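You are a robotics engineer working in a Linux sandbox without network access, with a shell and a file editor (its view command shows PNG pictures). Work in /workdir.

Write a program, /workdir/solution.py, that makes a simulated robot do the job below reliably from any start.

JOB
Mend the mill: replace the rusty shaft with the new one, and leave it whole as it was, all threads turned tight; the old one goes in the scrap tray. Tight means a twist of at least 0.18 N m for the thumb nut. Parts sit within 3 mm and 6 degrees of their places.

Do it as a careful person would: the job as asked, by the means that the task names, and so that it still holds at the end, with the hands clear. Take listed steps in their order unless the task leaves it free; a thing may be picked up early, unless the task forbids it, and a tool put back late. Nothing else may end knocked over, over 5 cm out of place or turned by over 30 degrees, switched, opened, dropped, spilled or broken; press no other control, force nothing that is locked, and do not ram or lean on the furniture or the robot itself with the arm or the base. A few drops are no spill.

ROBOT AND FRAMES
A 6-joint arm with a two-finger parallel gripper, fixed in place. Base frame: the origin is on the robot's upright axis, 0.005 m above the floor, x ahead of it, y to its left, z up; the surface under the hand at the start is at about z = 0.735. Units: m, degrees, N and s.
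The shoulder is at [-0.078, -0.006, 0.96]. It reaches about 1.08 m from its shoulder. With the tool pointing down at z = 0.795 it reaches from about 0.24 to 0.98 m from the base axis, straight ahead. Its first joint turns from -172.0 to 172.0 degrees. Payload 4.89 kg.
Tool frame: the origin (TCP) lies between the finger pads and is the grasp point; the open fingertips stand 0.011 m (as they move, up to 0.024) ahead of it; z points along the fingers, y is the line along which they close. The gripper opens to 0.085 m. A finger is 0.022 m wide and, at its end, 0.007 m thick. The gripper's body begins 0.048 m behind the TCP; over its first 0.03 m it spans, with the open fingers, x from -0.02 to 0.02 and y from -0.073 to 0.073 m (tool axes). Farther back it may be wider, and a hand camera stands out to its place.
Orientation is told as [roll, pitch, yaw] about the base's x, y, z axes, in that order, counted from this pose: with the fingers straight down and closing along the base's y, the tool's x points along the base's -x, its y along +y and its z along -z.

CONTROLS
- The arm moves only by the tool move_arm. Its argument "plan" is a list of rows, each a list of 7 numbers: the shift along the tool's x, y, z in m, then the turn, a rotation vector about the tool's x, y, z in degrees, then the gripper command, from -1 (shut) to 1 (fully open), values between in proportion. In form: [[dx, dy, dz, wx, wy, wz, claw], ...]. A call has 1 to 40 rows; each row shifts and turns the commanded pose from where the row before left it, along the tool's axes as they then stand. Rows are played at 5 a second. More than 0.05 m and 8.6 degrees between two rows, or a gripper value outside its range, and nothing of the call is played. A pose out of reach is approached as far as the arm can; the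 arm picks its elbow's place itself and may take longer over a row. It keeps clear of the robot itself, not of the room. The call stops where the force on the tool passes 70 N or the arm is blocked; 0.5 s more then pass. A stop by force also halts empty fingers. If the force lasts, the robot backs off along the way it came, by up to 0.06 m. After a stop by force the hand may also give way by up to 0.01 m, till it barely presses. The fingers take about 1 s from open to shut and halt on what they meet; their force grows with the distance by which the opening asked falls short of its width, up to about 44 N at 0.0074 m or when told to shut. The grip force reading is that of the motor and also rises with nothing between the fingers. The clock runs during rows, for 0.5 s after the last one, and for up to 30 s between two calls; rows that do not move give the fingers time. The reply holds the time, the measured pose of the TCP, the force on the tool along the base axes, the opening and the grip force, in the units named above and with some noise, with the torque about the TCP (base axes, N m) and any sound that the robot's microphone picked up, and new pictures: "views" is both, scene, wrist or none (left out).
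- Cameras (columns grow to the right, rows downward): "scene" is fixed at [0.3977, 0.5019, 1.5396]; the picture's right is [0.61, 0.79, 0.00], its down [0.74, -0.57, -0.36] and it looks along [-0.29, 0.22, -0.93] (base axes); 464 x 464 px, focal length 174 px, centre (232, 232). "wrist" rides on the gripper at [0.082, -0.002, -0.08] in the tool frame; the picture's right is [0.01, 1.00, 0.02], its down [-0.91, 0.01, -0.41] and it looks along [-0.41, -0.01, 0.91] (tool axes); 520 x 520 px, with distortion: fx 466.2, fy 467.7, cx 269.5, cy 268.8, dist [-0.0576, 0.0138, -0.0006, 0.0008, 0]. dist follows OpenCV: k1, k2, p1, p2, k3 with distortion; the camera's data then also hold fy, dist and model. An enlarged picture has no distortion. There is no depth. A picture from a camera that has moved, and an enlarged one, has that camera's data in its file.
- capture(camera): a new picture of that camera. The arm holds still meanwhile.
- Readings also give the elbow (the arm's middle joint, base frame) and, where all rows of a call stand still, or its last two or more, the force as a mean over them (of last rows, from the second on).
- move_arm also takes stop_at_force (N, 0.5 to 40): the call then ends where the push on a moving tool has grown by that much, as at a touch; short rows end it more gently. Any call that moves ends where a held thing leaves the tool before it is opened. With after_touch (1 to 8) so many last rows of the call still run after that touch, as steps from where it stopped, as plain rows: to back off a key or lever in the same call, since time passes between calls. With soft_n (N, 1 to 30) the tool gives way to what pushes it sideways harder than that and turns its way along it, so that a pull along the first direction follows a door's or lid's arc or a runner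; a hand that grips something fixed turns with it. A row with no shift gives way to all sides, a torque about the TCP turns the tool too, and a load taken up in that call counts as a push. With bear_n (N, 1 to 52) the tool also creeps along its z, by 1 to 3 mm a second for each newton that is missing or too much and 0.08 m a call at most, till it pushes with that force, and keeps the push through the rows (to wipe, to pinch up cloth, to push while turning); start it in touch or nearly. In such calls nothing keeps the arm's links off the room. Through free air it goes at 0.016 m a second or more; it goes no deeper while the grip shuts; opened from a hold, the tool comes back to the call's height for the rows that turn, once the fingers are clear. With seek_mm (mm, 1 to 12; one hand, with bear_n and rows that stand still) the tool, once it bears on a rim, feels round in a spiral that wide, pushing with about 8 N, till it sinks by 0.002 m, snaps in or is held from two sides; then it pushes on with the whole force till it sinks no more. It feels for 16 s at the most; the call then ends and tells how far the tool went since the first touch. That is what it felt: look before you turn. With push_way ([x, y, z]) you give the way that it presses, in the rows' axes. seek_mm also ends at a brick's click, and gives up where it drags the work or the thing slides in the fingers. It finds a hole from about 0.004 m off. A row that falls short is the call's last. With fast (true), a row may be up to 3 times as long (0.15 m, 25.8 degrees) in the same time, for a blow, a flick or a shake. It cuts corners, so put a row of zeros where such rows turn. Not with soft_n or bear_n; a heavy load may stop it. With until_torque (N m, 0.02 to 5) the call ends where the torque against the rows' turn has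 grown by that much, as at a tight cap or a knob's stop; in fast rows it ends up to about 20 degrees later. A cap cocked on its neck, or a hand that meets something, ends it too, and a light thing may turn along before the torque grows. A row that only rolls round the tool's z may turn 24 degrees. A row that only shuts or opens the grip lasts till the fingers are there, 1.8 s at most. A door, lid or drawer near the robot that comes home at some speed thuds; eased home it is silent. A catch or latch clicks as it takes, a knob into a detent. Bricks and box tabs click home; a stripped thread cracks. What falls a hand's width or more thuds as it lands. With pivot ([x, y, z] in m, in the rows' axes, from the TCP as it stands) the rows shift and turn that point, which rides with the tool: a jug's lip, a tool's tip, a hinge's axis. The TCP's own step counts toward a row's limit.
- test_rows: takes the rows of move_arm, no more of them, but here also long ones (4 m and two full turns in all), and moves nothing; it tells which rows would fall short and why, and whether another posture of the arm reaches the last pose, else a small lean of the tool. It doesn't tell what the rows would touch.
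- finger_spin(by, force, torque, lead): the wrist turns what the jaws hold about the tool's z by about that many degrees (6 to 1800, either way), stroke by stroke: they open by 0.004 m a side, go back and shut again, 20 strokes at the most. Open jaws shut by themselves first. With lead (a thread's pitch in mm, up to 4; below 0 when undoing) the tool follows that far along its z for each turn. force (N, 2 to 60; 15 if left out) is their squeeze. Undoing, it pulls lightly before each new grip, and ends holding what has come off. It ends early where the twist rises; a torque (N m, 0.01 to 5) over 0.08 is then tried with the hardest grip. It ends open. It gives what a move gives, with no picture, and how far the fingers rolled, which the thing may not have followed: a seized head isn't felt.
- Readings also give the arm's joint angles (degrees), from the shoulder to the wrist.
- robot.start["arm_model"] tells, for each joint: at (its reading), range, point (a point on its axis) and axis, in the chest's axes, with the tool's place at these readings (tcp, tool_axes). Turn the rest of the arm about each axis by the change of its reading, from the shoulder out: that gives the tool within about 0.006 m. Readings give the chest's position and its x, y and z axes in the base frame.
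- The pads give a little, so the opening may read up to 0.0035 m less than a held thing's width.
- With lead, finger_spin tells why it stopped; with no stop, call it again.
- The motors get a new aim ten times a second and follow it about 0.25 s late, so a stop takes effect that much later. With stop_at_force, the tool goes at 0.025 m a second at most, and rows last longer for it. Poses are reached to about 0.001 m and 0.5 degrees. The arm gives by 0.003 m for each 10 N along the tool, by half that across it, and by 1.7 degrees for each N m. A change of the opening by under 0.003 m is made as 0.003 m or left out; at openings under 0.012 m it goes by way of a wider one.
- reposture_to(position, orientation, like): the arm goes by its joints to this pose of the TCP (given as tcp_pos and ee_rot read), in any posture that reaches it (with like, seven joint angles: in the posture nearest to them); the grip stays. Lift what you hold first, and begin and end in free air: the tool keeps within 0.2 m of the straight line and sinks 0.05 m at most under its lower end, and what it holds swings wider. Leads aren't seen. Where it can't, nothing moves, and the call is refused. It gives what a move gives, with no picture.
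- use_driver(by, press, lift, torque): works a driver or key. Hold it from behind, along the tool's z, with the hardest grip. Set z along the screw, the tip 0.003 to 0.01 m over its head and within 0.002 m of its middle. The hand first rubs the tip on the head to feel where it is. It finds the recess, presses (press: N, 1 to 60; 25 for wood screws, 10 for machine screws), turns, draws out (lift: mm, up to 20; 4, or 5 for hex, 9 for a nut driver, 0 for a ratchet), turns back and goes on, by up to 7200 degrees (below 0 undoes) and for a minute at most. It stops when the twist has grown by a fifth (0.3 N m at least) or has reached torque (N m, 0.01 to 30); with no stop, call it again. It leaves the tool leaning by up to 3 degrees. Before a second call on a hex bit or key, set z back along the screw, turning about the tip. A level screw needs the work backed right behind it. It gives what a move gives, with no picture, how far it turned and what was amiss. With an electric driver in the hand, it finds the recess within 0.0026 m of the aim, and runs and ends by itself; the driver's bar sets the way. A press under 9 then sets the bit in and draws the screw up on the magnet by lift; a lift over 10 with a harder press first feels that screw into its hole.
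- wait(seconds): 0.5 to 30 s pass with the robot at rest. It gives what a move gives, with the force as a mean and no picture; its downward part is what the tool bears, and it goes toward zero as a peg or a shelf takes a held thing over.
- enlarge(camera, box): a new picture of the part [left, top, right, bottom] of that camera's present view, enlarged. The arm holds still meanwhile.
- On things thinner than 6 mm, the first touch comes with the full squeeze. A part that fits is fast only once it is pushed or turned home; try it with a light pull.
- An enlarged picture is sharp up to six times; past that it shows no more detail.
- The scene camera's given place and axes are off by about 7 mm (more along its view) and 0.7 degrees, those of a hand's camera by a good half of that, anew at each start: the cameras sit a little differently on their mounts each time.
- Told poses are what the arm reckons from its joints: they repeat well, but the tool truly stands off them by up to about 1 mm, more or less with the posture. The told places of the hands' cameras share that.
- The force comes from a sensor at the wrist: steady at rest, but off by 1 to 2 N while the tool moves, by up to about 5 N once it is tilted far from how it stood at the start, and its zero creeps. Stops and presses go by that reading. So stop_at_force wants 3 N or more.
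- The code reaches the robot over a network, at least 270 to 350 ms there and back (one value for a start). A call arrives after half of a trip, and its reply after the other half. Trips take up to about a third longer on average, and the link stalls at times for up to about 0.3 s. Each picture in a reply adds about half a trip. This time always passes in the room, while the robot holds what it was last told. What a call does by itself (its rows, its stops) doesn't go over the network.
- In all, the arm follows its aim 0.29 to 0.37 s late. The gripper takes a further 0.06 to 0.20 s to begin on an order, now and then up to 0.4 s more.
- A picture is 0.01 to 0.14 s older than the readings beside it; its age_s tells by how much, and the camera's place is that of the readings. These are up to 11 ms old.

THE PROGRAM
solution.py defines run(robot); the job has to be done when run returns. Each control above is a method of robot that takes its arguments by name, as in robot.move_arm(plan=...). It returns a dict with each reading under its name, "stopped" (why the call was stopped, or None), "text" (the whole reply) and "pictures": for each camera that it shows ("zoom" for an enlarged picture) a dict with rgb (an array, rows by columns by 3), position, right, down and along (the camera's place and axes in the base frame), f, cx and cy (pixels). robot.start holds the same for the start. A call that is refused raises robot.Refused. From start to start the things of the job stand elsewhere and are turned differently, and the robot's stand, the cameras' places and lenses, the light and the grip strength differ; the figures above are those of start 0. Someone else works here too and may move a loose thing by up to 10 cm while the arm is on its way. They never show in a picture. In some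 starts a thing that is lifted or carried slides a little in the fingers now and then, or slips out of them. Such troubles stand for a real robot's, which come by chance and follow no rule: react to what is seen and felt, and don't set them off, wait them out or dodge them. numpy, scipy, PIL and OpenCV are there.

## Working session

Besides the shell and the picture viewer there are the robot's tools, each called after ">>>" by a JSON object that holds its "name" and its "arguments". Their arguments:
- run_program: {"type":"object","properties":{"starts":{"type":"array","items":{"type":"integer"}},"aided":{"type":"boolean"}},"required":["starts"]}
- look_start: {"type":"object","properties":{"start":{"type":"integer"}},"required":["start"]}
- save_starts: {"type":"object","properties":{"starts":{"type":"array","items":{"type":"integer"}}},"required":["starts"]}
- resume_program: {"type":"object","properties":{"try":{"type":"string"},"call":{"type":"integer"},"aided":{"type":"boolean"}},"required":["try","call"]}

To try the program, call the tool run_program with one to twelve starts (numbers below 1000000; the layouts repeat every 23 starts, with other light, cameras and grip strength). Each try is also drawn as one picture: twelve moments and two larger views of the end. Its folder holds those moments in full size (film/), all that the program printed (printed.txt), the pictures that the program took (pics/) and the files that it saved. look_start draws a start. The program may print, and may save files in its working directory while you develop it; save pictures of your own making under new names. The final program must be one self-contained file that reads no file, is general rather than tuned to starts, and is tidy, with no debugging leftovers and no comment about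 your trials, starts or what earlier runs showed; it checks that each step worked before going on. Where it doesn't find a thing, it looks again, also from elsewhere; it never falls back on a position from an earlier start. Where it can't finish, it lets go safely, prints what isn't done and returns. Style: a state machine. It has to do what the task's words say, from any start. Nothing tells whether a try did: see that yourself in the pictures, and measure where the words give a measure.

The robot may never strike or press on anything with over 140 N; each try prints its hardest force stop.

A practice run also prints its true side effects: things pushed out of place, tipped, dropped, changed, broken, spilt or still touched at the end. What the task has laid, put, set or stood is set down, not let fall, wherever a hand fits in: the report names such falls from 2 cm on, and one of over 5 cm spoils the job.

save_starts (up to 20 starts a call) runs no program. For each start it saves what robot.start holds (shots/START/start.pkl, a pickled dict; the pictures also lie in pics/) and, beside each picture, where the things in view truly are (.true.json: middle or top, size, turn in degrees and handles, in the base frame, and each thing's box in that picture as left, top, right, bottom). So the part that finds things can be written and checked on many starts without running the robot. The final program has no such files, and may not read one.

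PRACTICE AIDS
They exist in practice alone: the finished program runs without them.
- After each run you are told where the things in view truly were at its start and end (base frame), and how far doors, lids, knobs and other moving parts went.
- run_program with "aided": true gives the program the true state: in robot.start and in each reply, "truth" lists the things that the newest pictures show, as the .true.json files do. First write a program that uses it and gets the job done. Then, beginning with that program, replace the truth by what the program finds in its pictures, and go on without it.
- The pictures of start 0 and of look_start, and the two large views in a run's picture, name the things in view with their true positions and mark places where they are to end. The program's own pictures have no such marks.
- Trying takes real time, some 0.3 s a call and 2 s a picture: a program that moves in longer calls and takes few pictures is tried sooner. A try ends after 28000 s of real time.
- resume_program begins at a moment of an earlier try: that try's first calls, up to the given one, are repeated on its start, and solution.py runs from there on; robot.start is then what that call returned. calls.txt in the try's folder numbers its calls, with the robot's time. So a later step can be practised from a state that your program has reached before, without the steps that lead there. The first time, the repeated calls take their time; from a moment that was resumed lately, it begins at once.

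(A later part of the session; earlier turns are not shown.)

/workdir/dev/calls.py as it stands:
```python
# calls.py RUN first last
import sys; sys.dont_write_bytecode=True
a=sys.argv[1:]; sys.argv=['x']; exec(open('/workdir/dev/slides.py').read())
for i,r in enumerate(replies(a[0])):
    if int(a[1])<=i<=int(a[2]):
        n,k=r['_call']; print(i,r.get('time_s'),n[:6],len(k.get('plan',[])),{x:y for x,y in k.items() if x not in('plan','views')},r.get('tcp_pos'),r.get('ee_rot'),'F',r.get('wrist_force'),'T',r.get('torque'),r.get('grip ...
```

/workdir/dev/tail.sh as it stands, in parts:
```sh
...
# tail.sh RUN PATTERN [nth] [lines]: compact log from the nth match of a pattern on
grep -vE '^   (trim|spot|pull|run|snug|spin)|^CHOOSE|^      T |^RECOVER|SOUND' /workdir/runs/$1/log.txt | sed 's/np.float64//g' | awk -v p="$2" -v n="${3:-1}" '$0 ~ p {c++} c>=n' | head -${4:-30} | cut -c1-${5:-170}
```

View /workdir/runs/038_start7/film.png

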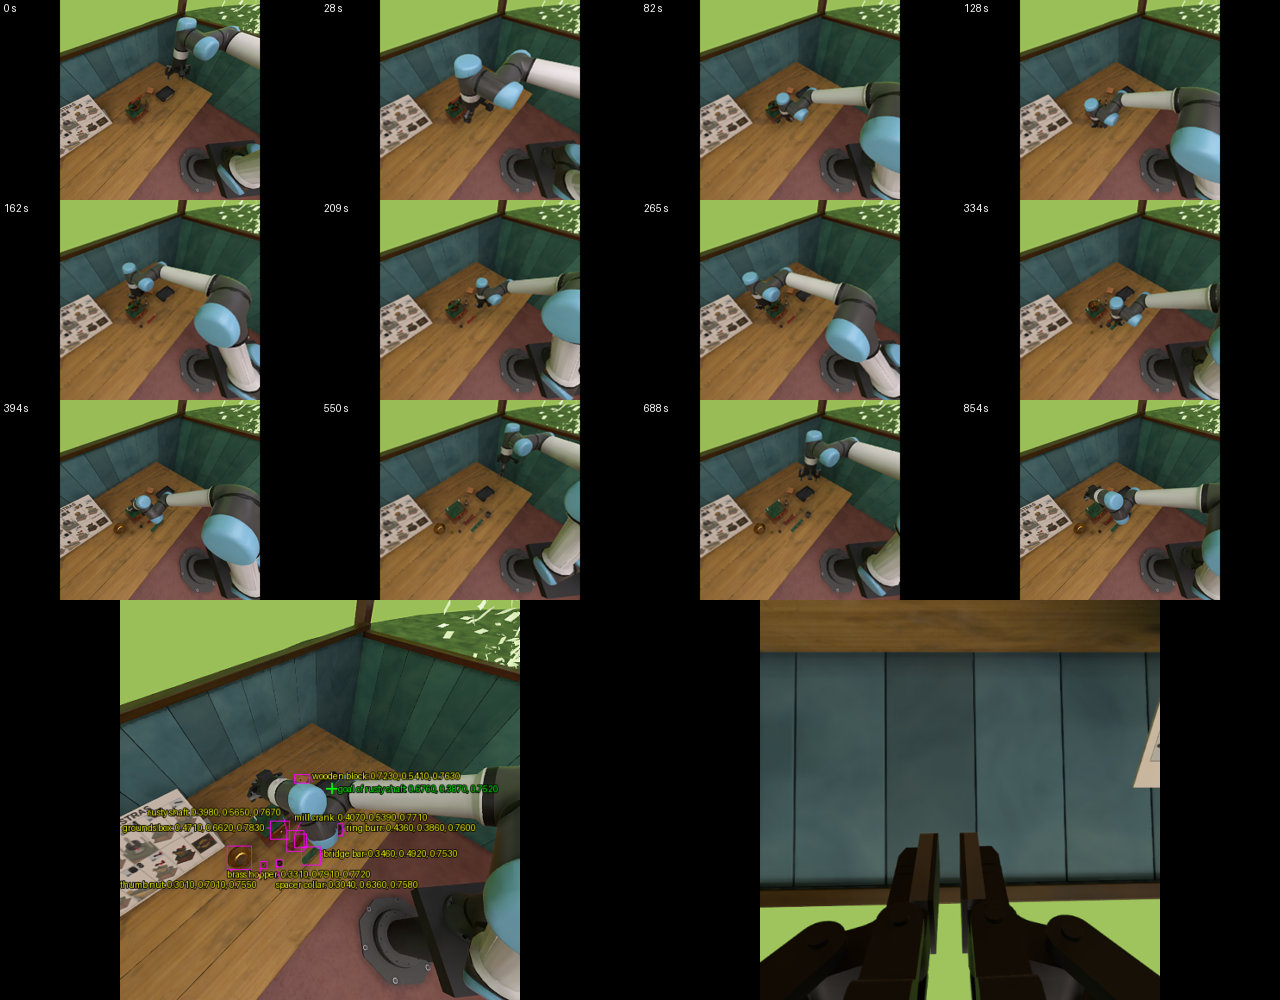

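```bash
cd /workdir && for s in 123 23009 20708 37 87 25310 119; do echo == $s; grep -E '^   (@|twist|loose|gap)|SOUND' runs/038_start$s/log.txt | sed 's/ nut//; s/   //' | tr '\n' ';' | cut -c1-1800; echo; done
```

```text
== 123
gap left -0.23;gap right -0.24;@ left before [(-70.0, 0.888)];loose 0 after 74;@ left held [(-142.0, 0.888)];@ left after [(-142.0, 0.888)];@ right before [(-96.0, 0.888)];loose 0.02 after 140;@ right held [(126.0, 0.888)];@ right after [(126.0, 0.888)];@ left before [(-142.0, 0.888)];loose 0.15 after 140;@ left held [(80.0, 0.888)];@ left after [(80.0, 0.888)];@ right before [(126.0, 0.888)];twist 0.37 after 65;@ right held [(61.0, 0.888)];@ right after [(61.0, 0.888)];@ left before [(80.0, 0.888)];twist 0.36 after 18;@ left held [(80.0, 0.888)];@ left after [(80.0, 0.888)];@ right before [(61.0, 0.888)];twist 0.43 after 29;@ right held [(60.0, 0.888)];@ right after [(60.0, 0.888)];@ left before [(80.0, 0.888)];twist 0.32 after 17;@ left held [(79.0, 0.888)];@ left after [(79.0, 0.888)];

== 23009
gap left 0.51;gap right 0.78;@ right before [(45.0, 0.897)];loose 0.03 after 178;@ right held [(-130.0, 0.897)];@ right after [(-130.0, 0.897)];@ left before [(-150.0, 0.897)];loose 0.03 after 140;@ left held [(71.0, 0.897)];@ left after [(71.0, 0.897)];@ right before [(-130.0, 0.897)];loose 0.03 after 140;@ right held [(94.0, 0.896)];@ right after [(94.0, 0.896)];@ left before [(71.0, 0.897)];loose 0.02 after 140;@ left held [(-68.0, 0.897)];@ left after [(-68.0, 0.897)];@ right before [(94.0, 0.896)];loose -0.01 after 140;@ right held [(-46.0, 0.896)];@ right after [(-46.0, 0.896)];@ left before [(-68.0, 0.897)];loose 0.02 after 140;@ left held [(154.0, 0.896)];@ left after [(154.0, 0.896)];@ right before [(-46.0, 0.896)];twist 0.35 after 113;@ right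 held [(-162.0, 0.896)];@ right after [(-162.0, 0.896)];@ left before [(154.0, 0.896)];twist 0.34 after 83;@ left held [(88.0, 0.896)];@ left after [(88.0, 0.896)];@ right before [(-162.0, 0.896)];twist 0.46 after 5;@ right held [(-163.0, 0.896)];@ right after [(-163.0, 0.896)];@ left before [(88.0, 0.896)];twist 0.33 after 17;@ left held [(82.0, 0.896)];@ left after [(82.0, 0.896)];

== 20708
gap left -0.13;gap right 0.06;@ right before [(-96.0, 0.888)];loose 0.01 after 147;@ right held [(123.0, 0.888)];@ right after [(123.0, 0.888)];@ left before [(-59.0, 0.888)];loose 0 after 140;@ left held [(163.0, 0.888)];@ left after [(163.0, 0.888)];@ right before [(123.0, 0.888)];twist 0.47 after 95;@ right held [(33.0, 0.888)];@ right after [(32.0, 0.888)];@ left before [(164.0, 0.888)];twist 0.31 after 48;@ left held [(121.0, 0.888)];@ left after [(121.0, 0.888)];@ right before [(32.0, 0.888)];twist 0.47 after 23;@ right held [(32.0, 0.888)];@ right after [(32.0, 0.888)];@ left before [(121.0, 0.888)];twist 0.34 after 17;@ left held [(115.0, 0.888)];@ left after [(115.0, 0.888)];

== 37
gap left 0.03;gap right -0.12;@ left before [(80.0, 0.892)];loose 0.01 after 134;@ left held [(-52.0, 0.892)];@ left after [(-52.0, 0.892)];@ right before [(106.0, 0.892)];loose 0.03 after 140;@ right held [(-29.0, 0.892)];@ right after [(-29.0, 0.892)];@ left before [(-52.0, 0.892)];loose 0.07 after 140;@ left held [(169.0, 0.892)];@ left after [(169.0, 0.892)];@ right before [(-29.0, 0.892)];twist 0.38 after 101;@ right held [(-133.0, 0.892)];@ right after [(-133.0, 0.892)];@ left before [(169.0, 0.892)];twist 0.32 after 23;@ left held [(169.0, 0.892)];@ left after [(169.0, 0.892)];@ right before [(-133.0, 0.892)];twist 0.37 after 30;@ right held [(-134.0, 0.892)];@ right after [(-134.0, 0.892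)];@ left before [(169.0, 0.892)];twist 0.47 after 29;@ left held [(168.0, 0.892)];@ left after [(168.0, 0.892)];

== 87
gap left 0.45;gap right 0.74;@ right before [(-50.0, 0.894)];loose -0.01 after 189;@ right held [(124.0, 0.894)];@ right after [(124.0, 0.894)];@ left before [(67.0, 0.894)];loose 0.02 after 140;@ left held [(-70.0, 0.894)];@ left after [(-70.0, 0.894)];@ right before [(124.0, 0.894)];loose 0.05 after 140;@ right held [(-16.0, 0.894)];@ right after [(-16.0, 0.894)];@ left before [(-70.0, 0.894)];loose 0.01 after 140;@ left held [(152.0, 0.894)];@ left after [(152.0, 0.894)];@ right before [(-16.0, 0.894)];loose 0.02 after 140;@ right held [(-154.0, 0.893)];@ right after [(-154.0, 0.893)];@ left before [(152.0, 0.894)];loose 0.04 after 140;@ left held [(14.0, 0.893)];@ left after [(14.0, 0.893)];@ right before [(-154.0, 0.893)];loose 0.11 after 140;@ right held [(69.0, 0.893)];@ right after [(69.0, 0.893)];@ left before [(14.0, 0.893)];loose 0.22 after 140;@ left held [(-120.0, 0.893)];@ left after [(-120.0, 0.893)];@ right before [(69.0, 0.893)];twist 0.33 after 12;@ right held [(68.0, 0.893)];@ right after [(68.0, 0.893)];@ left before [(-120.0, 0.893)];twist 0.33 after 5;@ left held [(-126.0, 0.893)];@ left after [(-126.0, 0.893)];@ right before [(68.0, 0.893)];twist 0.44 after 17;@ right held [(68.0, 0.893)];@ right after [(68.0, 0.893)];@ left before [(-126.0, 0.893)];twist 0.32 after 5;@ left held [(-131.0, 0.893)];@ left after [(-131.0, 0.893)];

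== 25310
gap left 0.39;gap right -0.08;@ left before [(72.0, 0.882)];loose 0.03 after 262;@ left held [(-180.0, 0.881)];@ left after [(-180.0, 0.881)];@ right before [(-58.0, 0.882)];loose 0.01 after 140;@ right held [(163.0, 0.882)];@ right after [(163.0, 0.882)];@ left before [(-180.0, 0.881)];loose 0.01 after 140;@ left held [(43.0, 0.881)];@ left after [(43.0, 0.881)];@ right before [(163.0, 0.882)];loose 0.03 after 140;@ right held [(24.0, 0.881)];@ right after [(24.0, 0.881)];@ left before [(43.0, 0.881)];loose 0.02 after 140;@ left held [(-95.0, 0.881)];@ left after [(-95.0, 0.881)];@ right before [(24.0, 0.881)];loose 0 after 140;@ right held [(-115.0, 0.881)];@ right after [(-115.0, 0.881)];@ left before [(-95.0, 0.881)];loose 0.14 after 140;@ left held [(133.0, 0.88)];@ left after [(133.0, 0.88)];@ right before [(-115.0, 0.881)];loose 0.19 after 140;@ right held [(126.0, 0.881)];@ right after [(126.0, 0.881)];@ left before [(134.0, 0.88)];twist 0.35 after 5;@ left held [(133.0, 0.88)];@ left after [(133.0, 0.88)];@ right before [(126.0, 0.881)];twist 0.36 after 24;@ right held [(103.0, 0.88)];@ right after [(103.0, 0.88)];@ left before [(133.0, 0.88)];twist 0.36 after 5;@ left held [(133.0, 0.88)];@ left after [(133.0, 0.88)];@ right before [(103.0, 0.88)];twist 0.32 after 18;@ right held [(103.0, 0.88)];@ right after [(103.0, 0.88)];

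== 119
gap left 0.7;gap right 0.82;@ right before [(-109.0, 0.899)];loose 0.02 after 121;@ right held [(130.0, 0.899)];@ right after [(130.0, 0.899)];@ left before [(62.0, 0.899)];loose 0.02 after 140;@ left held [(-76.0, 0.898)];@ left after [(-76.0, 0.898)];@ right before [(130.0, 0.899)];loose 0.01 after 140;@ right held [(-8.0, 0.898)];@ right after [(-8.0, 0.898)];@ left before [(-76.0, 0.898)];loose 0.02 after 140;@ left held [(146.0, 0.898)];@ left after [(146.0, 0.898)];@ right before [(-8.0, 0.898)];loose 0.02 after 140;@ right held [(-146.0, 0.898)];@ right after [(-146.0, 0.898)];@ left before [(146.0, 0.898)];loose 0.02 after 140;@ left held [(9.0, 0.898)];@ left after [(9.0, 0.898)];@ right before [(-146.0, 0.898)];loose 0.02 after 140;@ right held [(80.0, 0.897)];@ right after [(80.0, 0.897)];@ left before [(9.0, 0.898)];loose 0 after 140;@ left held [(-128.0, 0.897)];@ left after [(-128.0, 0.897)];@ right before [(80.0, 0.897)];twist 0.36 after 137;@ right held [(-59.0, 0.897)];@ right after [(-59.0, 0.897)];@ left before [(-128.0, 0.897)];twist 0.37 after 59;@ left held [(173.0, 0.897)];@ left after [(173.0, 0.897)];@ right before [(-59.0, 0.897)];twist 0.36 after 5;@ right held [(-59.0, 0.897)];@ right after [(-59.0, 0.897)];@ left before [(173.0, 0.897)];twist 0.35 after 23;@ left held [(171.0, 0.897)];@ left after [(171.0, 0.897)];
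```

```bash
cd /workdir && sed -n 118,168p runs/038_start7/log.txt | cut -c1-200; python3 dev/slides.py 038_start7; cat runs/038_start7/printed.txt | head -3
```

```text
   grip 89 gain 1 px 1.6 [-0.4 -0.5 0.6] [0.8 -0.2 0.0] w 0.0036 
      T brass hopper true-est(mill axes) [-0.1, -0.0, -0.4] yaw -48 -47.7 tilt 0 0.4 [0.854, 0.902]
PARK hopper t 358.5 call 108
   spot [0.3309 0.7912 0.7474]
   grip 103 gain 0 px 2.8 [-0.2842 -1.0103 0.7528] [1.0 -0.1 0.0] w 0.0036 
      T brass hopper true-est(mill axes) [0.0, -0.3, -0.3] yaw -48 -47.7 tilt 1 0.1 [0.796, 0.845]
   spot [0.3309 0.7912 0.7474]
   grip 103 gain 1 px 2.9 [-0.4 -1.0 0.9] [1.1 -0.1 0.0] w 0.0036 
      T brass hopper true-est(mill axes) [0.1, -0.3, -0.3] yaw -48 -47.6 tilt 1 0.1 [0.796, 0.845]
   set down at 0.8 True
CHOOSE hopper t 376.7 call 114
LOCATE ring burr t 376.7 call 114
GRASP ring burr t 376.7 call 114
   plan 0.18 ((0, 0, 21), 51.8, 66, 90, 35, 8, 0.0, 0.0, 0.0) rel yaw -16
   seen 73 76 [-0.7 -0.5 0.2] [0.0 0.0 -0.1]
      T ring burr true-est(mill axes) [-0.3, 0.1, 0.0] yaw -48 -48 tilt 0 0 [0.823, 0.847]
   trim [-0.9 -0.3 -0.4] [-0.0 0.1 -0.0]
LIFT ring burr t 389.6 call 118
   gripped 0.0532 [-0.2 -0.0 0.2]
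      T ring burr true-est(mill axes) [-0.4, -0.6, 0.0] yaw -48 -47.8 tilt 0 0 [0.823, 0.847]
   stop: stopped in row 5: the held thing left the tool; the commanded pose is now the measured one [0.4767, 0.6672, 0.8752] [3.1, 1.1, -0.4]
!! TROUBLE Trouble('the part left the fingers')
RECOVER ring burr t 393.9 call 120
   FALLEN ring burr mill frame [-0.0, 1.0, 88.0] tilt 0 tool [0.0, -6.0, 128.0]
CHOOSE ring burr t 396.2 call 122
LOCATE ring burr t 396.2 call 122
   SOUND heard thud t 400.8
   search ring burr (0, 0, 0) -44 [0.4039 0.6000 0.7475]
   search ring burr (0, 90, 0) 179 [0.4149 0.5971 0.7741]
   confirm ring burr 186 [0.4152 0.5974 0.7740] 90 dark True
      T ring burr true-est(mill axes) [0.5, 0.1, -0.0] yaw -99 170.7 tilt 90 90 [0.736, 0.812]
GRASP ring burr t 415.4 call 126
   plan 6.13 ((0, 0, 21), 51.8, 66, 90, 35, 8, 0.0, 0.0, 0.0) rel yaw 109
   seen 88 93 [-0.1 0.0 -0.0] [-0.0 -0.1 0.0]
      T ring burr true-est(mill axes) [0.6, 0.2, -0.0] yaw -99 80.9 tilt 90 90 [0.736, 0.812]
LIFT ring burr t 428.4 call 129
   gripped 0.0516 [0.0 0.5 -0.1]
      T ring burr true-est(mill axes) [0.4, 0.3, 0.1] yaw -99 79.6 tilt 90 90 [0.736, 0.812]
   grip 70 gain -3 px 2 [0.3 -0.0 0.0] [0.9 1.6 -0.7] w 0.0516 
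      T ring burr true-est(mill axes) [0.2, 0.1, 0.1] yaw -99 79.6 tilt 90 89.8 [0.747, 0.823]
PARK ring burr t 433.5 call 132
   spot [0.4359 0.3862 0.7474]
   grip 100 gain 3 px 1.7 [-0.5520 -0.0628 0.7727] [1.0 -1.3 -0.7] w 0.0516 
      T ring burr true-est(mill axes) [0.3, 0.4, -1.0] yaw -144 80.7 tilt 179 0.2 [0.812, 0.837]
   spot [0.4359 0.3862 0.7474]
   grip 100 gain 3 px 2.2 [-0.5 -0.6 0.5] [1.1 -1.3 -0.7] w 0.0516 
      T ring burr true-est(mill axes) [0.1, 0.5, -1.0] yaw -144 80.7 tilt 179 0.2 [0.796, 0.821]
   set down at 2.1 True
CHOOSE ring burr t 451.7 call 138
LOCATE rusty shaft t 451.7 call 138
   tray 142 (array([0.6744, 0.3857, 0.7474]), 129.2669746126426, array([1.0323, 1.0220, 0.9941]))
== 038_start7
  slide 15 75.9 mill crank [ 0.5  0.6 -0.6] tilt -3 since 7.3 s
  LEFT 120 393.9 ('ring burr', 'since 2.4 s') [0.4767, 0.6672, 0.8752]
  heard thud 123 400.8
  moved 111 - 123 400.8 spacer collar [0.345, 0.627, 0.758] [0.335, 0.632, 0.758] 0
  moved 119 - 123 400.8 rusty shaft [0.481, 0.671, 0.871] [0.414, 0.604, 0.766] 91
  moved 130 - 132 433.5 rusty shaft [0.414, 0.604, 0.766] [0.411, 0.599, 0.776] 79
  moved 132 - 133 439.2 spacer collar [0.335, 0.632, 0.758] [0.304, 0.636, 0.758] 0
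  moved 132 - 140 464.4 rusty shaft [0.411, 0.599, 0.776] [0.398, 0.565, 0.767] 90
lift: the part left the fingers
lift: the fingers missed the rusty shaft
lift: the fingers missed the rusty shaft
```

```bash
cd /workdir && sed -n 296,450p src/80_job.py
```

```text
        space = part.skin()
        if part.over_seat(part.pose):
            space = apply(part.seat @ part.kind.grasps[0].tool(part.size), hand_points(0.0))
        near = [(-gap_to(space, [other.body()]).min(), other) for other in self.stack()
                if other is not part and other.place in LOOSE]
        for closeness, other in best_first(near)[:1]:
            if closeness > -0.04 and not bench.confirm(other):
                bench.hunt(other)
                return State.CHOOSE
            if closeness > -0.04 and self.plan_grasp(other, other.pose, other.kind.holds)[0] < 10:
                self.part, self.goal = other, State.PARK
                self.shunned.append(other.pose)
                return State.GRASP
        if part.skin()[:, 2].min() > bench.table + 0.04:
            return self.dig_out(f"the hand can't get at the {part.name}")
        return State.PUSH

    def push(self):
        """Pushes the part across the table with the shut fingers."""
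        arm, part = self.arm, self.part
        cost, start, end = min(self.bench.pushes(part), key=lambda option: option[0])
        log("   push", round(cost, 2), start[:3, 3], end[:3, 3], round(tilt(start)))  #DEV
        if np.isinf(cost):
            raise Hopeless(f"the hand can't get at the {part.name}")
        self.bench.travel(shift(z=0.05) @ start, jaws=0).pause().play()
        if not arm.lower(start[2, 3], 5.0, 0.004) or arm.pose[2, 3] < start[2, 3] + 0.002:
            arm.line(end, 0.005).play(stop_at_force=10)
            part.pose, part.place = shift(*0.7 * (arm.pose - start)[:2, 3]) @ part.pose, Place.UNKNOWN
        arm.halt()
        arm.line(between(arm.aim, start, 0.1)).rise(0.05, 0.01).play()
        return State.CHOOSE

    def grasp(self):
        arm, bench, part = self.arm, self.bench, self.part
        holds = part.kind.grasps if part.over_seat(part.pose) else part.kind.holds
        cost, self.hold, pose = self.plan_grasp(part, part.pose, holds)
        tool, gap = self.hold.tool(part.size), self.hold.gap * MM
        log("   plan", round(cost, 2), tuple(self.hold), "rel yaw", round(self.arm.polar(pose @ tool)[2]))  #DEV
        if np.isinf(cost) or part.place in LOOSE and self.tries[part, "bump"] >= 2:
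            return State.MAKE_ROOM
        before = tool @ shift(z=-self.hold.slide * MM)
        tips = apply(pose @ before, hand_points(gap)[:6])[:, 2].min()
        hover = max(0.045, part.skin()[:, 2].max() + 0.02 - tips)
        self.shunned.append(pose @ tool)
        view = bench.travel(shift(z=hover) @ pose @ before, jaws=gap).look()
        score, seen = bench.best_of(part, [pose], [view], 0.002 if part.over_seat(pose) else 0.006)[0]
        log("   seen", round(score), round(bench.belief(part, pose, [view])), (seen - pose)[:3, 3] * 1000, rotvec(inv(pose) @ seen)); truth(self, part, seen); show([view], [part.body(seen)], "seen", bench.bodies(part))  #DEV
        if part.place in LOOSE and (score < 10 or score > bench.belief(part, pose, [view]) + 40):
            return State.LOCATE
        part.pose = seen if part.place is Place.MILL and part.kind.period and score > 15 else pose
        arm.line(shift(z=hover - 0.012) @ part.pose @ before).pause().play()
        arm.trim()
        goal = part.pose @ tool
        arm.line(part.pose @ before, 0.004).line(goal, 0.004)
        if arm.play(stop_at_force=5) and arm.pose[2, 3] > goal[2, 3] + 0.002:
            self.tries[part, "bump"] += 1
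            raise Trouble(f"the fingers met something on their way to the {part.name}")
        self.shunned.pop()
        return State.UNSCREW if part.kind is NUT_KIND and part.over_seat(part.pose) else State.LIFT

    def lift(self):
        arm, bench, part = self.arm, self.bench, self.part
        view = arm.jaws(0).look()
        if abs(arm.width - self.hold.width * part.size) > min(0.004, 0.6 * self.hold.width * MM):
            raise Trouble(f"the fingers missed the {part.name}")
        pads = at(turn(z=heading(arm.pose[:, 1]) - 90), arm.pose[:3, 3])
        seen = bench.refine(part, part.pose, [view], (0.00015, 0.001, 0.00015, 0, 0, 2), pads,
                            (5, 3, 2, 1.5, 1))
        log("   gripped", arm.width, (seen - part.pose)[:3, 3] @ pads[:3, :3] * 1000); truth(self, part, seen)  #DEV
        self.grip = inv(arm.pose) @ seen
        clear = part.seat[2, 3] + part.kind.entry * part.size + 0.006 - seen[2, 3]
        height = max(0.012, clear * part.over_seat(part.pose))
        part.place, arm.held_width = Place.HAND, arm.width
        if arm.rise(height, 0.005).play(stop_at_force=15):
            raise Trouble(f"the {part.name} is stuck")
        self.see_grip()
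        return self.goal if self.hold in part.kind.grasps or self.goal is State.SCRAP else State.PARK

    def see_grip(self):
        """Plays the queued rows, and sees whether the part has slid in the fingers."""
        arm, bench, part = self.arm, self.bench, self.part
        view = arm.look()
        held = arm.pose @ self.grip
        pads = arm.pose @ shift(z=finger_reach(arm.width) - 0.008) @ turn(x=90)
        poses = [pads @ turn(z=angle) @ inv(pads) @ held for angle in range(-24, 25, 3)]
        score, seen = bench.best_of(part, poses, [view], 0.011, (0.002, 0.002, 0.0005, 1, 1, 4), pads)[0]
        near = bench.refine(part, held, [view], (0.0001, 0.0001, 0.0001, 0.2, 0.2, 0.2), pads, (2, 1.5))
        gain = score - max(bench.belief(part, pose, [view]) for pose in (held, near))
        moved = np.linalg.norm(view.project(part.skin(seen)) - view.project(part.skin(held)), axis=1)
        log("   grip", round(score), "gain", round(gain), "px", round(np.median(moved), 1), (inv(arm.pose) @ seen - self.grip)[:3, 3] * 1000, rotvec(inv(arm.pose) @ seen @ inv(self.grip)), "w", arm.width, "SLID" * bool(gain > 12 and np.median(moved) > 3))  #DEV
        if gain > 12 and np.median(moved) > 3 and self.hold in part.kind.grasps:
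            self.grip = inv(arm.pose) @ seen
        part.pose = arm.pose @ self.grip
        truth(self, part, part.pose); show([view], [part.body()], "grip", bench.bodies(part))  #DEV
        view.held = [part.body()]
        return view

    def carry(self, pose):
        """Takes the held part to above a pose, and sees how it sits in the fingers."""
        self.bench.carry(pose @ inv(self.grip), self.part.skin(self.grip))
        return self.see_grip()

    def steer(self, pose, step=0.02):
        """Queues a straight move of the held part to a pose."""
        return self.arm.line(pose @ inv(self.grip), step)

    def descend(self, pose, height):
        """Brings the held part right above a pose, and feels its way down to a height over it."""
        above = shift(z=self.part.pose[2, 3] - pose[2, 3]) @ pose
        self.steer(above).pause(1)
        if self.steer(shift(z=height) @ pose, 0.005).play(stop_at_force=8):
            raise Trouble(f"the {self.part.name} met something on its way down")
        self.see_grip()

    def release(self, place):
        """Lets go, draws the hand up, and takes a picture."""
        arm, part = self.arm, self.part
        part.pose, part.place, arm.held_width = arm.pose @ self.grip, place, None
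        return arm.jaws(self.hold.gap * MM).pause().rise(0.02, 0.01).rise(0.025).look()

    # putting a part down

    def set_down(self, pose, place):
        """Sets the held part down at a pose, feeling for what it is to rest on."""
        arm, part = self.arm, self.part
        self.descend(pose, 0.05)
        goal = (pose @ inv(self.grip))[2, 3]
        slack = 0.007 + 0.005 * (self.tries[part, "set down"] + (place is Place.ASTRAY))
        touched = (self.steer(shift(z=0.009) @ pose, 0.005).play(stop_at_force=6)
                   or arm.lower(goal - slack - 0.005))
        log("   set down at", round((arm.pose[2, 3] - goal) * 1000, 1), touched)  #DEV
        if not touched or arm.pose[2, 3] > goal + slack:
            self.tries[part, "set down"] += 1
            raise Trouble(f"the {part.name} does not come to rest where it should")
        self.release(place)

    def parking(self, part, views):
        """Yields poses for the held part on bare table, upright if the hold allows it.

        They begin before the mill, on the side where the part belongs; spots that lie beyond other
        parts come later.
        """
        arm, bench, hold = self.arm, self.bench, self.hold
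        bodies, centre = bench.bodies(part), bench.mill[:3, 3]
        grid, room = bench.bare(self.views, whole_mill(scaled(bench.mill, bench.size)), True)
        for view in views:
            room = np.minimum(room, bench.bare([view], bodies, False)[1])
        front = 2 * part.seat[:3, 3] - centre - apply(turn(z=arm.bearing(centre)), [0.14, 0, 0])
        spots = grid[::3, ::3][room[::3, ::3] > 0.04]
        ways = np.linspace(centre, spots, 12)[:-1] + 0.005 * UP
        passing = gap_to(ways.reshape(-1, 3), bench.bodies(part, LOOSE)).reshape(11, -1).min(axis=0)
        spots = spots[np.argsort(np.linalg.norm((spots - front) @ bench.mill[:3, :2] * [1, 1.5], axis=1)
                                 + 0.1 * (passing < 0.05))]
        yaw = arm.bearing(front) + 30 if hold in part.kind.righting else heading(arm.pose[:, 1]) - 90
        next_holds = part.kind.grasps + [other for other in part.kind.righting if not other.tip]
```

```bash
cd /workdir && python3 dev/calls.py 038_start7 118 124 | cut -c1-240; cat src/70_bench.py
```

```text
118 389.6 move_a 10 {'stop_at_force': 5} [0.4765, 0.667, 0.855] [0.0, -35.1, 42.1] F [2.8, 1.0, 0.4] T [-0.14, 0.3, 0.08] 0.066 
119 391.5 move_a 3 {} [0.4764, 0.667, 0.855] [0.1, -35.1, 42.1] F [2.4, 0.8, 0.4] T [-0.11, 0.26, 0.08] 0.0532 
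120 393.9 move_a 5 {'stop_at_force': 15} [0.4767, 0.6672, 0.8752] [0.1, -35.1, 42.1] F [3.1, 1.1, -0.4] T [-0.1, 0.29, 0.07] 0.0328 stopped in row 5: the held thing left the tool; th
121 None captur 0 {'camera': 'scene'} None None F None T None None 
122 396.2 move_a 5 {} [0.4771, 0.6673, 0.9154] [0.1, -35.1, 42.1] F [3.0, 0.9, -3.1] T [-0.09, 0.31, 0.09] 0.0116 
123 400.8 move_a 13 {} [0.3768, 0.6255, 1.0607] [0.1, 0.0, 17.9] F [-0.3, 0.3, 0.1] T [-0.01, -0.03, 0.0] 0.0853 
124 405.1 move_a 16 {} [0.5074, 0.5608, 1.0607] [-0.1, -0.1, 98.0] F [-0.3, 0.6, 0.0] T [-0.06, -0.03, 0.02] 0.0853 
# ------------------------------------------------------------------------------------- bench

class Place(Enum):
    MILL = auto()      # in its seat
    TABLE = auto()     # upright on the table
    TRAY = auto()
    ASTRAY = auto()    # at rest in any other way
    HAND = auto()
    UNKNOWN = auto()


LOOSE = (Place.TABLE, Place.TRAY, Place.ASTRAY)
LEVEL = (0.003, 0.003, 0.0001, 0, 0, 4)    # how far a thing may be from a guess (m, degrees)
ANYHOW = (0.003, 0.003, 0.003, 6, 6, 4)
CLEARANCE = 0.018                          # how far the hand and its load pass over things (m)


class Thing:
    """A loose thing, with where it was last seen and, for a part, its seat."""

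    def __init__(self, name, kind, size, pose, place, seat=None):
        self.name, self.kind, self.size = name, kind, size
        self.pose, self.place, self.seat = pose, place, seat

    @property
    def rests(self):
        return [UPRIGHT, *self.kind.rests]

    def body(self, pose=None):
        return self.kind.shape, scaled(self.pose if pose is None else pose, self.size)

    def skin(self, pose=None):
        shape, pose = self.body(pose)
        return apply(pose, shape.skin)

    def middle(self, pose=None):
        shape, pose = self.body(pose)
        return apply(pose, shape.middle)

    def resting(self, rotation, spot):
        """The pose with this rotation whose middle is over the spot and whose underside is on it."""
        return at(rotation, spot - np.append(self.middle(rotation)[:2], self.skin(rotation)[:, 2].min()))

    def ways_to_lie(self, rest):
        """The rotations that the thing can have in one of its rests."""
        period = (self.kind.period or 360) if 20 < tilt(turn(*rest)) < 160 else self.kind.period
        step = 15 if self.kind.shape.radius < 45 else 6
        return [turn(z=yaw) @ turn(*rest) for yaw in range(0, max(period, 1), step)]

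    def same_way_round(self, pose):
        """Of the poses that look just like this one, the one least turned from the last."""
        twist = heading((inv(pose) @ self.pose)[:, 0])
        return pose @ turn(z=twist - (wrap(twist, self.kind.period) if self.kind.period else 0))

    def over_seat(self, pose):
        off = inv(self.seat) @ pose
        return np.hypot(*off[:2, 3]) < 0.005 and tilt(off) < 12

    def misfit(self, pose):
        """How far a pose is off the seat, where 1 is the most that will do."""
        off = inv(self.seat) @ pose
        twist = abs(wrap(heading(off[:, 0]), self.kind.period)) if self.kind.period else 0
        return max(np.linalg.norm(off[:3, 3]) / 0.0024, max(tilt(off), twist) / 4.5)


def gap_to(points, bodies):
    """Each point's distance from the nearest body."""
    return np.min([np.ones(len(points))] + [
        shape.distance(apply(inv(pose), points)) * np.linalg.norm(pose[:3, 0])
        for shape, pose in bodies], axis=0)


class Bench:
    """The mill and the things about it: where they are, and how the hand gets round them."""
    CELL = 0.005

    def __init__(self, arm, mill, size):
        self.arm, self.mill, self.size, self.table = arm, mill, size, mill[2, 3]
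        seats = [mill @ at(seat, seat[:3, 3] * size) for _, _, seat in STACK]
        self.parts = [Thing(name, kind, size, seat, Place.MILL, seat)
                      for (name, kind, _), seat in zip(STACK, seats)]
        self.new_shaft = Thing("new shaft", NEW_SHAFT_KIND, size, mill, Place.UNKNOWN, seats[0])
        self.tray = Thing("scrap tray", Kind(TRAY), MM, mill, Place.UNKNOWN)
        self.block = Thing("wooden block", Kind(BLOCK), size, mill, Place.UNKNOWN)
        self.things = [*self.parts, self.new_shaft, self.tray, self.block]

    def bodies(self, but=None, places=(Place.MILL, *LOOSE)):
        frame = [(FRAME, scaled(self.mill, self.size))] if Place.MILL in places else []
        return frame + [thing.body() for thing in self.things
                        if thing is not but and thing.place in places]

    def on_table(self, point):
        return np.array([point[0], point[1], self.table])

    # getting about

    def can_go_down(self, tool):
        """Whether the arm can bring the hand straight down to a pose."""
        rise = max(0.03, self.table + 0.2 - tool[2, 3])
        return self.arm.reaches(tool) and self.arm.reaches(shift(z=rise) @ tool)

    def strain(self, tool, width, bodies):
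        """How awkward and cramped a pose of the hand is; infinite where it can't be taken."""
        points = apply(tool, hand_points(width))
        if points[:, 2].min() < self.table or not self.can_go_down(tool):
            return np.inf
        room = gap_to(np.vstack([points + rise * MM * UP for rise in range(0, 50, 8)]), bodies).min()
        if room < 0.001:
            return np.inf
        return abs(self.arm.polar(tool)[2]) / 90 + 4 * max(0.0, 1 - room / 0.02) ** 2

    def pushes(self, part):
        """Yields ways to push a part into the open: the cost and the tool's first and last pose."""
        bodies, skin, points = self.bodies(part), part.skin(), hand_points(0.0)
        for angle in range(0, 360, 10):
            way = 0.09 * turn(z=angle)[:3, 0]
            rear = ((part.middle() - skin) @ way).max() / (way @ way) + 0.2
            gaps = gap_to(np.vstack([skin + share * way for share in (0.2, 0.5, 0.8)]), bodies)
            for yaw, lean in itertools.product(range(0, 360, 90), (0, 30, -30)):
                tool = at(down(angle + yaw, lean), part.middle() - rear * way) @ shift(z=-finger_reach(0))
                tool = shift(z=skin[:, 2].min() + 0.002 - apply(tool, points)[:, 2].min()) @ tool
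                cramp = max(self.strain(shift(*share * way) @ tool, 0, bodies) for share in (0, 0.5, 1))
                yield cramp + rear + 30 * np.exp(-gaps / 0.01).mean(), tool, shift(*way) @ tool

    def pillars(self):
        """Upright cylinders (x, y, radius, top) round all solids; wide round what may be moved."""
        rows = []
        for places, margin in (((Place.MILL,), 0.03), (LOOSE, 0.11)):
            for shape, pose in self.bodies(places=places):
                for skin in (apply(pose, solid.skin()) for solid in shape.solids):
                    middle = skin[:, :2].mean(axis=0)
                    radius = np.linalg.norm(skin[:, :2] - middle, axis=1).max()
                    rows.append([*middle, radius + margin, skin[:, 2].max() + CLEARANCE])
        return np.array(rows)

    def carrying_heights(self, poses, load):
        """The least height for each tool pose at which hand and load pass over what is near."""
        x, y, radius, top = self.pillars().T
        heights = []
        for pose in poses:
            points = apply(pose, np.vstack([hand_points(self.arm.width), load]))
            near = np.hypot(points[:, :1] - x, points[:, 1:2] - y) < radius
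            floor = np.maximum((near * top).max(axis=1), self.table + 0.05)
            heights.append(pose[2, 3] + (floor - points[:, 2]).max())
        return np.array(heights)

    def carry(self, goal, load):
        """Queues a low, gentle way to above a pose; load is the held points in the tool frame."""
        arm, poses = self.arm, self.arm.arc(goal, 0.025)
        heights = ndimage.maximum_filter1d(self.carrying_heights(poses, load), 3)
        heights = np.minimum(np.maximum.accumulate(heights), np.maximum.accumulate(heights[::-1])[::-1])
        poses = [arm.within_reach(shift(z=z - pose[2, 3]) @ pose) for pose, z in zip(poses, heights)]
        arm.line(poses[0], 0.03).pause(1)
        for pose in poses[1:]:
            arm.line(pose, 0.03)
        return arm.pause(1)

    def aloft(self, pose):
        """The tool pose, raised if need be till the hand is above everything."""
        ceiling = self.pillars()[:, 3].max()
        return shift(z=max(0.0, ceiling - apply(pose, hand_points(0.02))[:, 2].min())) @ pose

    def travel(self, goal, jaws):
        """Queues the empty hand's way up, across and down to a pose, with an opening."""
        arm = self.arm
        poses = [arm.within_reach(self.aloft(pose)) for pose in arm.arc(goal)]
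        arm.line(poses[0], 0.03).pause(1)
        for pose in poses[1:]:
            arm.line(pose, 0.048)
        return arm.jaws(jaws).line(goal, 0.03)

    def view(self, target, distance, swing=0.0, lean=0.0):
        """Looks at a point with the empty hand, from swing degrees off the arm's own direction."""
        arm = self.arm
        options = itertools.product(range(-48, 49, 12), (1, 0.6, 0))
        for extra, share in sorted(options, key=lambda option: abs(option[0]) - 45 * option[1]):
            yaw = arm.bearing(target) + share * swing
            pose = self.aloft(arm.viewpoint(target, distance, yaw, lean + extra))
            if arm.reaches(pose):
                break
        return self.travel(pose, jaws=arm.OPEN).glance()

    # finding things

    def refine(self, thing, pose, views, spread=LEVEL, about=None, blur=(3, 2, 1.5, 1, 1)):
        """The thing's pose fitted to the views; spread is along and round the axes of about."""
        about = shift(*thing.middle(pose)) if about is None else about
        start = inv(about) @ pose
        x, _ = fit(views, lambda x, _: [thing.body(about @ nudge(x) @ start)], spread,
                   self.bodies(thing), blur)
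        return about @ nudge(x) @ start

    def belief(self, thing, pose, views):
        return odds(views, *thing.body(pose), self.bodies(thing))[0]

    def best_of(self, thing, poses, views, radius=0.016, spread=LEVEL, plane=np.eye(4)):
        """The poses near those given that suit the views best, with their odds, the best first."""
        shifted = best_shifts(views, thing.kind.shape, [thing.body(pose)[1] for pose in poses],
                              self.bodies(thing), radius, 4, plane)
        starts = [scaled(pose, 1 / thing.size) for pose in shifted]
        found = [self.refine(thing, pose, views, spread, at(plane, thing.middle(pose))) for pose in starts]
        return best_first((self.belief(thing, pose, views), pose) for pose in found)

    def matching_patches(self, thing, rest, views, radius):
        """Poses on the table at which the thing's footprint best covers something unknown."""
        bodies, ways, matches = self.bodies(thing), thing.ways_to_lie(rest), []
        grid = level_grid(self.on_table(thing.middle()), radius, 0.004)
        height = min(0.018, 0.4 * np.ptp(thing.skin(turn(*rest))[:, 2]))
        level, _ = tint_map(views, unlike_table, grid + height * UP, bodies)
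        level *= gap_to(grid.reshape(-1, 3) + 0.007 * UP, bodies).reshape(level.shape) > 0.002
        patch = level_grid(np.zeros(3), 0.088, 0.004)
        for way in ways:
            shape, pose = thing.body(thing.resting(way, 0.002 * UP))
            foot = shape.hides(apply(inv(pose), patch.reshape(-1, 3)), apply(inv(pose), 5 * UP))
            foot = ndimage.binary_fill_holes(foot.reshape(patch.shape[:2]))
            rim = ndimage.binary_dilation(foot, iterations=4) & ~ndimage.binary_dilation(foot)
            matches.append(cv2.filter2D(level, -1, foot / foot.sum() - 1.2 * rim / rim.sum()))
        matches = np.stack(matches, axis=2)
        best = matches.max(axis=2)
        peaks = (best == ndimage.maximum_filter(best, 9)) & (best > 0)
        peaks = best_first(zip(best[peaks], grid[peaks], matches[peaks]))[:25]
        return [thing.resting(ways[way], spot) for rank, (_, spot, match) in enumerate(peaks)
                for way in np.argsort(-match)[:None if rank < 5 else 3]]

    def search_table(self, thing, views, radius):
        """The thing's likeliest pose in each of its rests, on the table round its last place."""
        found, bodies = [], self.bodies(thing)
        for rest in thing.rests:
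            poses = self.matching_patches(thing, rest, views, radius)
            found += [(score, pose) for score, pose in self.best_of(thing, poses, views, 0.03)
                      if np.median(gap_to(thing.skin(pose), bodies)) > 0.004][:1]
            found and log("   search", thing.name, rest, round(found[-1][0]), found[-1][1][:3, 3])  #DEV
            if found and found[-1][0] > 150:
                break
        return best_first(found)

    def search_on(self, thing, views, frame, spots, rests):
        """The thing's likeliest pose in each of the rests, on spots that are given in a frame."""
        found = []
        for rest in rests:
            poses = [thing.resting(way, spot) for spot in apply(frame, list(spots))
                     for way in thing.ways_to_lie(rest)]
            poses = [pose for pose in poses if np.median(gap_to(thing.skin(pose), self.bodies()[:1]))]
            found += self.best_of(thing, poses, views, 0.016, ANYHOW)[:1]
        log("   on", thing.name, [(round(score), apply(inv(frame), pose[:3, 3]).round().tolist(), round(tilt(pose))) for score, pose in found])  #DEV
        return found

    def search_mill(self, part):
        """Yields the part's likeliest poses over its seat, and then on each of the mill's ledges."""
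        views = [self.view(self.mill[:3, 3] + 0.1 * UP, 0.28, swing, 10) for swing in (80, 0, -80)]
        over = [shift(z=z * self.size) @ part.seat for z in np.arange(0, part.kind.entry + 1, 1.5)]
        if part.kind is CRANK_KIND:
            over = [at(way, pose[:3, 3]) for pose in over[::3] for way in part.ways_to_lie(UPRIGHT)]
        yield self.best_of(part, over, views, 0.004, ANYHOW)[:1]
        ledges = [(other.skin()[:, 2].max() - self.table) / self.size
                  for other in self.parts[1:4] if other.place is Place.MILL]
        for z in [*ledges[::-1], PLATE.high[2], FOOT.high[2]]:
            spots = list(itertools.product(range(-70, 71, 28), range(-58, 59, 29), [z]))
            yield self.search_on(part, views, scaled(self.mill, self.size), spots, part.rests)

    def search_tray(self, shaft):
        """The shaft's likeliest poses in the tray and on its rim."""
        views = self.look_closely(self.tray, self.tray.pose)
        spots = list(itertools.product(range(-90, 91, 30), range(-60, 61, 30), [3]))
        return self.search_on(shaft, views, self.tray.body()[1], spots, [(0, y, 0) for y in (97.5, 74, 120)])

    def find_block(self, views):
        """Scans the table for the block by its edges, as it has the table's own colour."""
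        block, bodies = self.block, self.bodies(self.block)
        spots = level_grid(self.mill[:3, 3], 0.3, 0.06).reshape(-1, 3)
        spots = spots[gap_to(spots, bodies) > 0.005]
        ways = [turn(z=yaw) @ turn(x=tip) for tip in (0, 90) for yaw in range(0, 90 + tip, 10)]
        poses = []
        for view in views[-2:]:
            seen = [block.body(block.resting(way, spot))[1]
                    for spot in spots[view.sees(spots, bodies)] for way in ways]
            poses += [scaled(pose, 1 / block.size) for pose in best_shifts([view], BLOCK, seen, [], 0.03, 30)]
        for score, pose in self.best_of(block, poses, views, 0.01)[:1]:
            log("   block", round(score), pose[:3, 3], round(tilt(pose)))  #DEV
            if score > 100:
                block.pose, block.place = pose, Place.TABLE

    def find_tray(self, views, radius):
        """Fits the tray, whose size is not known, to the darkest patch; tells whether it is there."""
        tray, found = self.tray, []
        bodies = self.bodies(tray)
        centre = self.on_table(tray.middle()) + 0.017 * UP
        for spot in itertools.islice(blobs(views, dark, 0.12, centre, radius, bodies), 1):
            grid = level_grid(spot, 0.13, 0.004)
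            level = ndimage.uniform_filter(tint_map(views, dark, grid, bodies)[0], 3)
            patches, _ = ndimage.label(ndimage.binary_opening(level > level.max() / 2, iterations=5))
            cells = grid[patches == patches[len(grid) // 2, len(grid) // 2]]
            middle, sides, yaw = cv2.minAreaRect(cells[:, :2].astype(np.float32))
            start = shift(*middle, self.table) @ turn(z=yaw + 90 * (sides[1] > sides[0]))
            for stretch in itertools.product((-0.06, 0.06), (-0.08, 0.04), (-0.12, 0.02)):
                x, _ = fit(views, lambda x, _: [(TRAY, scaled(start @ nudge(x), MM * (1 + x[6:])))],
                           [0.01, 0.01, 0, 0, 0, 6, 0.06, 0.06, 0.08], bodies, (5, 4, 3, 2, 1.5),
                           np.append(np.zeros(6), stretch))
                pose, size = start @ nudge(x), MM * (1 + x[6:])
                found.append((odds(views, TRAY, scaled(pose, size), bodies)[0], pose, size))
        score, pose, size = max(found, key=lambda item: item[0], default=(0, None, None))
        log("   tray", round(score), None if pose is None else (pose[:3, 3], heading(pose[:, 0]), size * 1000))  #DEV
        if score > 30:
            tray.pose, tray.size, tray.place = pose, size, Place.TABLE
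        return score > 30

    def follow_tray(self, views):
        """Finds the tray again, near where it was; tells whether it is there."""
        tray = self.tray
        poses = [tray.pose @ shift(*offset) @ turn(z=yaw) for yaw in range(-12, 13, 4)
                 for offset in level_grid(np.zeros(3), 0.1, 0.05).reshape(-1, 3)]
        score, pose = self.best_of(tray, poses, views, 0.027)[0]
        log("   tray still there", round(score), (pose - tray.pose)[:3, 3] * 1000); show(views, [tray.body(pose)], "tray")  #DEV
        if score > 40:
            tray.pose = pose
        return score > 40

    def search_views(self, centre):
        """Yields growing lists of views of the table: of a spot, and then of all around it."""
        centre, views = self.on_table(centre), []
        around = turn(z=self.arm.bearing(centre))
        for offset, swings in (((0, 0), (-40, 40)), ((-0.16, 0), (0,)), ((0, -0.2), (0, 60)),
                               ((0, 0.2), (0, -60)), ((0.16, 0), (-70, 70)), ((-0.16, -0.25), (0,)),
                               ((-0.16, 0.25), (0,))):
            target = centre + apply(around, [*offset, 0.02])
            views = views + [self.view(target, 0.42, swing) for swing in swings]
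            yield views

    def look_closely(self, thing, pose):
        """Two near views of a thing, from sides where nothing hides it."""
        arm, middle, bodies = self.arm, thing.middle(pose), self.bodies(thing)

        def shown(swing):
            eye = (arm.viewpoint(middle, 0.3, arm.bearing(middle) + swing, 10) @ arm.first.told)[:3, 3]
            points = thing.skin(pose)[::5]
            return np.mean(~np.any([shape.hides(apply(inv(place), points), apply(inv(place), eye))
                                    for shape, place in bodies], axis=0)) - abs(swing) / 400

        return [self.view(middle, 0.3, max((side * swing for swing in (30, 55, 80)), key=shown), 10)
                for side in (-1, 1)]

    def looks_dark(self, thing, pose, views):
        points = (thing.skin(pose) * 0.7 + thing.middle(pose) * 0.3)[None]
        return max(np.median(sample(dark(view), view.project(points))) for view in views) > 0.3

    def examine(self, thing, pose, views):
        """The odds that near views show the thing at about that pose, and how it lies."""
        middle = thing.middle(pose)
        spot = np.append(middle[:2], thing.skin(pose)[:, 2].min())
        floor = self.table + 0.003 * self.over_tray([middle])
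        if spot[2] < floor + 0.008:
            pose, spot[2] = shift(z=floor - spot[2]) @ pose, floor
        score, pose = self.best_of(thing, [pose], views, 0.01)[0]
        others = [thing.resting(way, spot) for rest in thing.rests for way in thing.ways_to_lie(rest)]
        doubts = [(others, LEVEL), ([pose], ANYHOW), (others, ANYHOW)]
        for poses, spread in doubts[:1 if thing.place is Place.TABLE else None]:
            better, other = self.best_of(thing, poses, views, 0.01, spread)[0]
            if better > score + 8 + 0.15 * abs(score):
                score, pose = better, other
        log("   confirm", thing.name, round(score), pose[:3, 3], round(tilt(pose)), "dark", self.looks_dark(thing, pose, views)); truth(_JOB[0], thing, pose); show(views, [thing.body(pose)], "confirm", self.bodies(thing))  #DEV
        if thing.kind.dark not in (None, self.looks_dark(thing, pose, views)):
            score /= 3
        return score, pose

    def note(self, thing, pose):
        standing = tilt(pose) < 5 and pose[2, 3] < self.table + 0.002
        thing.pose, thing.place = thing.same_way_round(pose), Place.TABLE if standing else Place.ASTRAY

    def confirm(self, thing, views=None):
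        """Looks closely at where a thing was; if it is there, notes how it lies."""
        score, pose = self.examine(thing, thing.pose, views or self.look_closely(thing, thing.pose))
        if score > thing.kind.sure:
            self.note(thing, pose)
        return score > thing.kind.sure

    def leads(self, thing):
        """Yields lists of poses that a lost thing may have, with their odds, from near to far."""
        if apart(thing.pose, self.tray.pose) < 0.25 and thing.kind is RUSTY_SHAFT_KIND:
            yield self.search_tray(thing)
        for views in self.search_views(thing.middle()):
            yield self.search_table(thing, views, min(0.45, 0.08 + 0.06 * len(views)))
            if len(views) == 2 and apart(thing.pose, self.mill) < 0.25:
                yield from self.search_mill(thing)

    def hunt(self, thing):
        """Follows up the leads to a thing until one leaves no doubt, or else takes the best."""
        thing.place, tried, seen = Place.UNKNOWN, [], []
        for score, pose in (lead for leads in self.leads(thing) for lead in best_first(leads)):
            middle = thing.middle(pose)
            if (score > thing.kind.sure / 4 and self.arm.polar(pose)[1] < 1.05
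                    and all(np.linalg.norm(middle - old) > 0.012 for old in tried)):
                tried.append(middle)
                seen.append(self.examine(thing, pose, self.look_closely(thing, pose)))
                if seen[-1][0] > thing.kind.sure:
                    break
        for score, pose in best_first(seen)[:1]:
            if score > 0.4 * thing.kind.sure:
                self.note(thing, pose)
        return thing.place is not Place.UNKNOWN

    def hunt_tray(self):
        return any(self.find_tray(views, min(0.65, 0.28 + 0.06 * len(views)))
                   for views in self.search_views(self.tray.middle()))

    def sits_right(self, part, views):
        """Whether the views show a part in its seat."""
        heights = np.arange(0, part.kind.catch + 1, 1.5) * self.size
        spread = (0.0005, 0.0005, 0.002, 2, 2, 3)
        home = self.refine(part, part.seat, views, spread)
        score, pose = self.best_of(part, [shift(z=z) @ part.seat for z in heights], views, 0.002, spread)[0]
        if score < self.belief(part, home, views) + 10:
            score, pose = self.belief(part, home, views), home
        log("   sits", part.name, round(score), round(part.misfit(pose), 2), (inv(part.seat) @ pose)[:3, 3] * 1000, rotvec(inv(part.seat) @ pose)); truth(_JOB[0], part, part.seat)  #DEV
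        return score > 10 and part.misfit(pose) < 1

    def over_tray(self, points):
        return np.all(np.abs(apply(inv(self.tray.body()[1]), points)[:, :2]) < TRAY.high[:2])

    def in_tray(self, thing):
        return self.over_tray(thing.skin()) and thing.skin()[:, 2].max() < self.table + 0.05

    def bare(self, views, bodies, unseen):
        """A grid on the table round the mill, and each point's distance from what isn't bare table.

        unseen tells whether places that none of the views shows count as taken.
        """
        grid = level_grid(self.mill[:3, 3], 0.36, self.CELL)
        level, count = tint_map(views, unlike_table, grid + 0.008 * UP, bodies)
        taken = (ndimage.gaussian_filter(level, 1.2) > 0.55) | (unseen & (count == 0))
        return grid, self.CELL * ndimage.distance_transform_edt(np.pad(~taken, 1))[1:-1, 1:-1]
```

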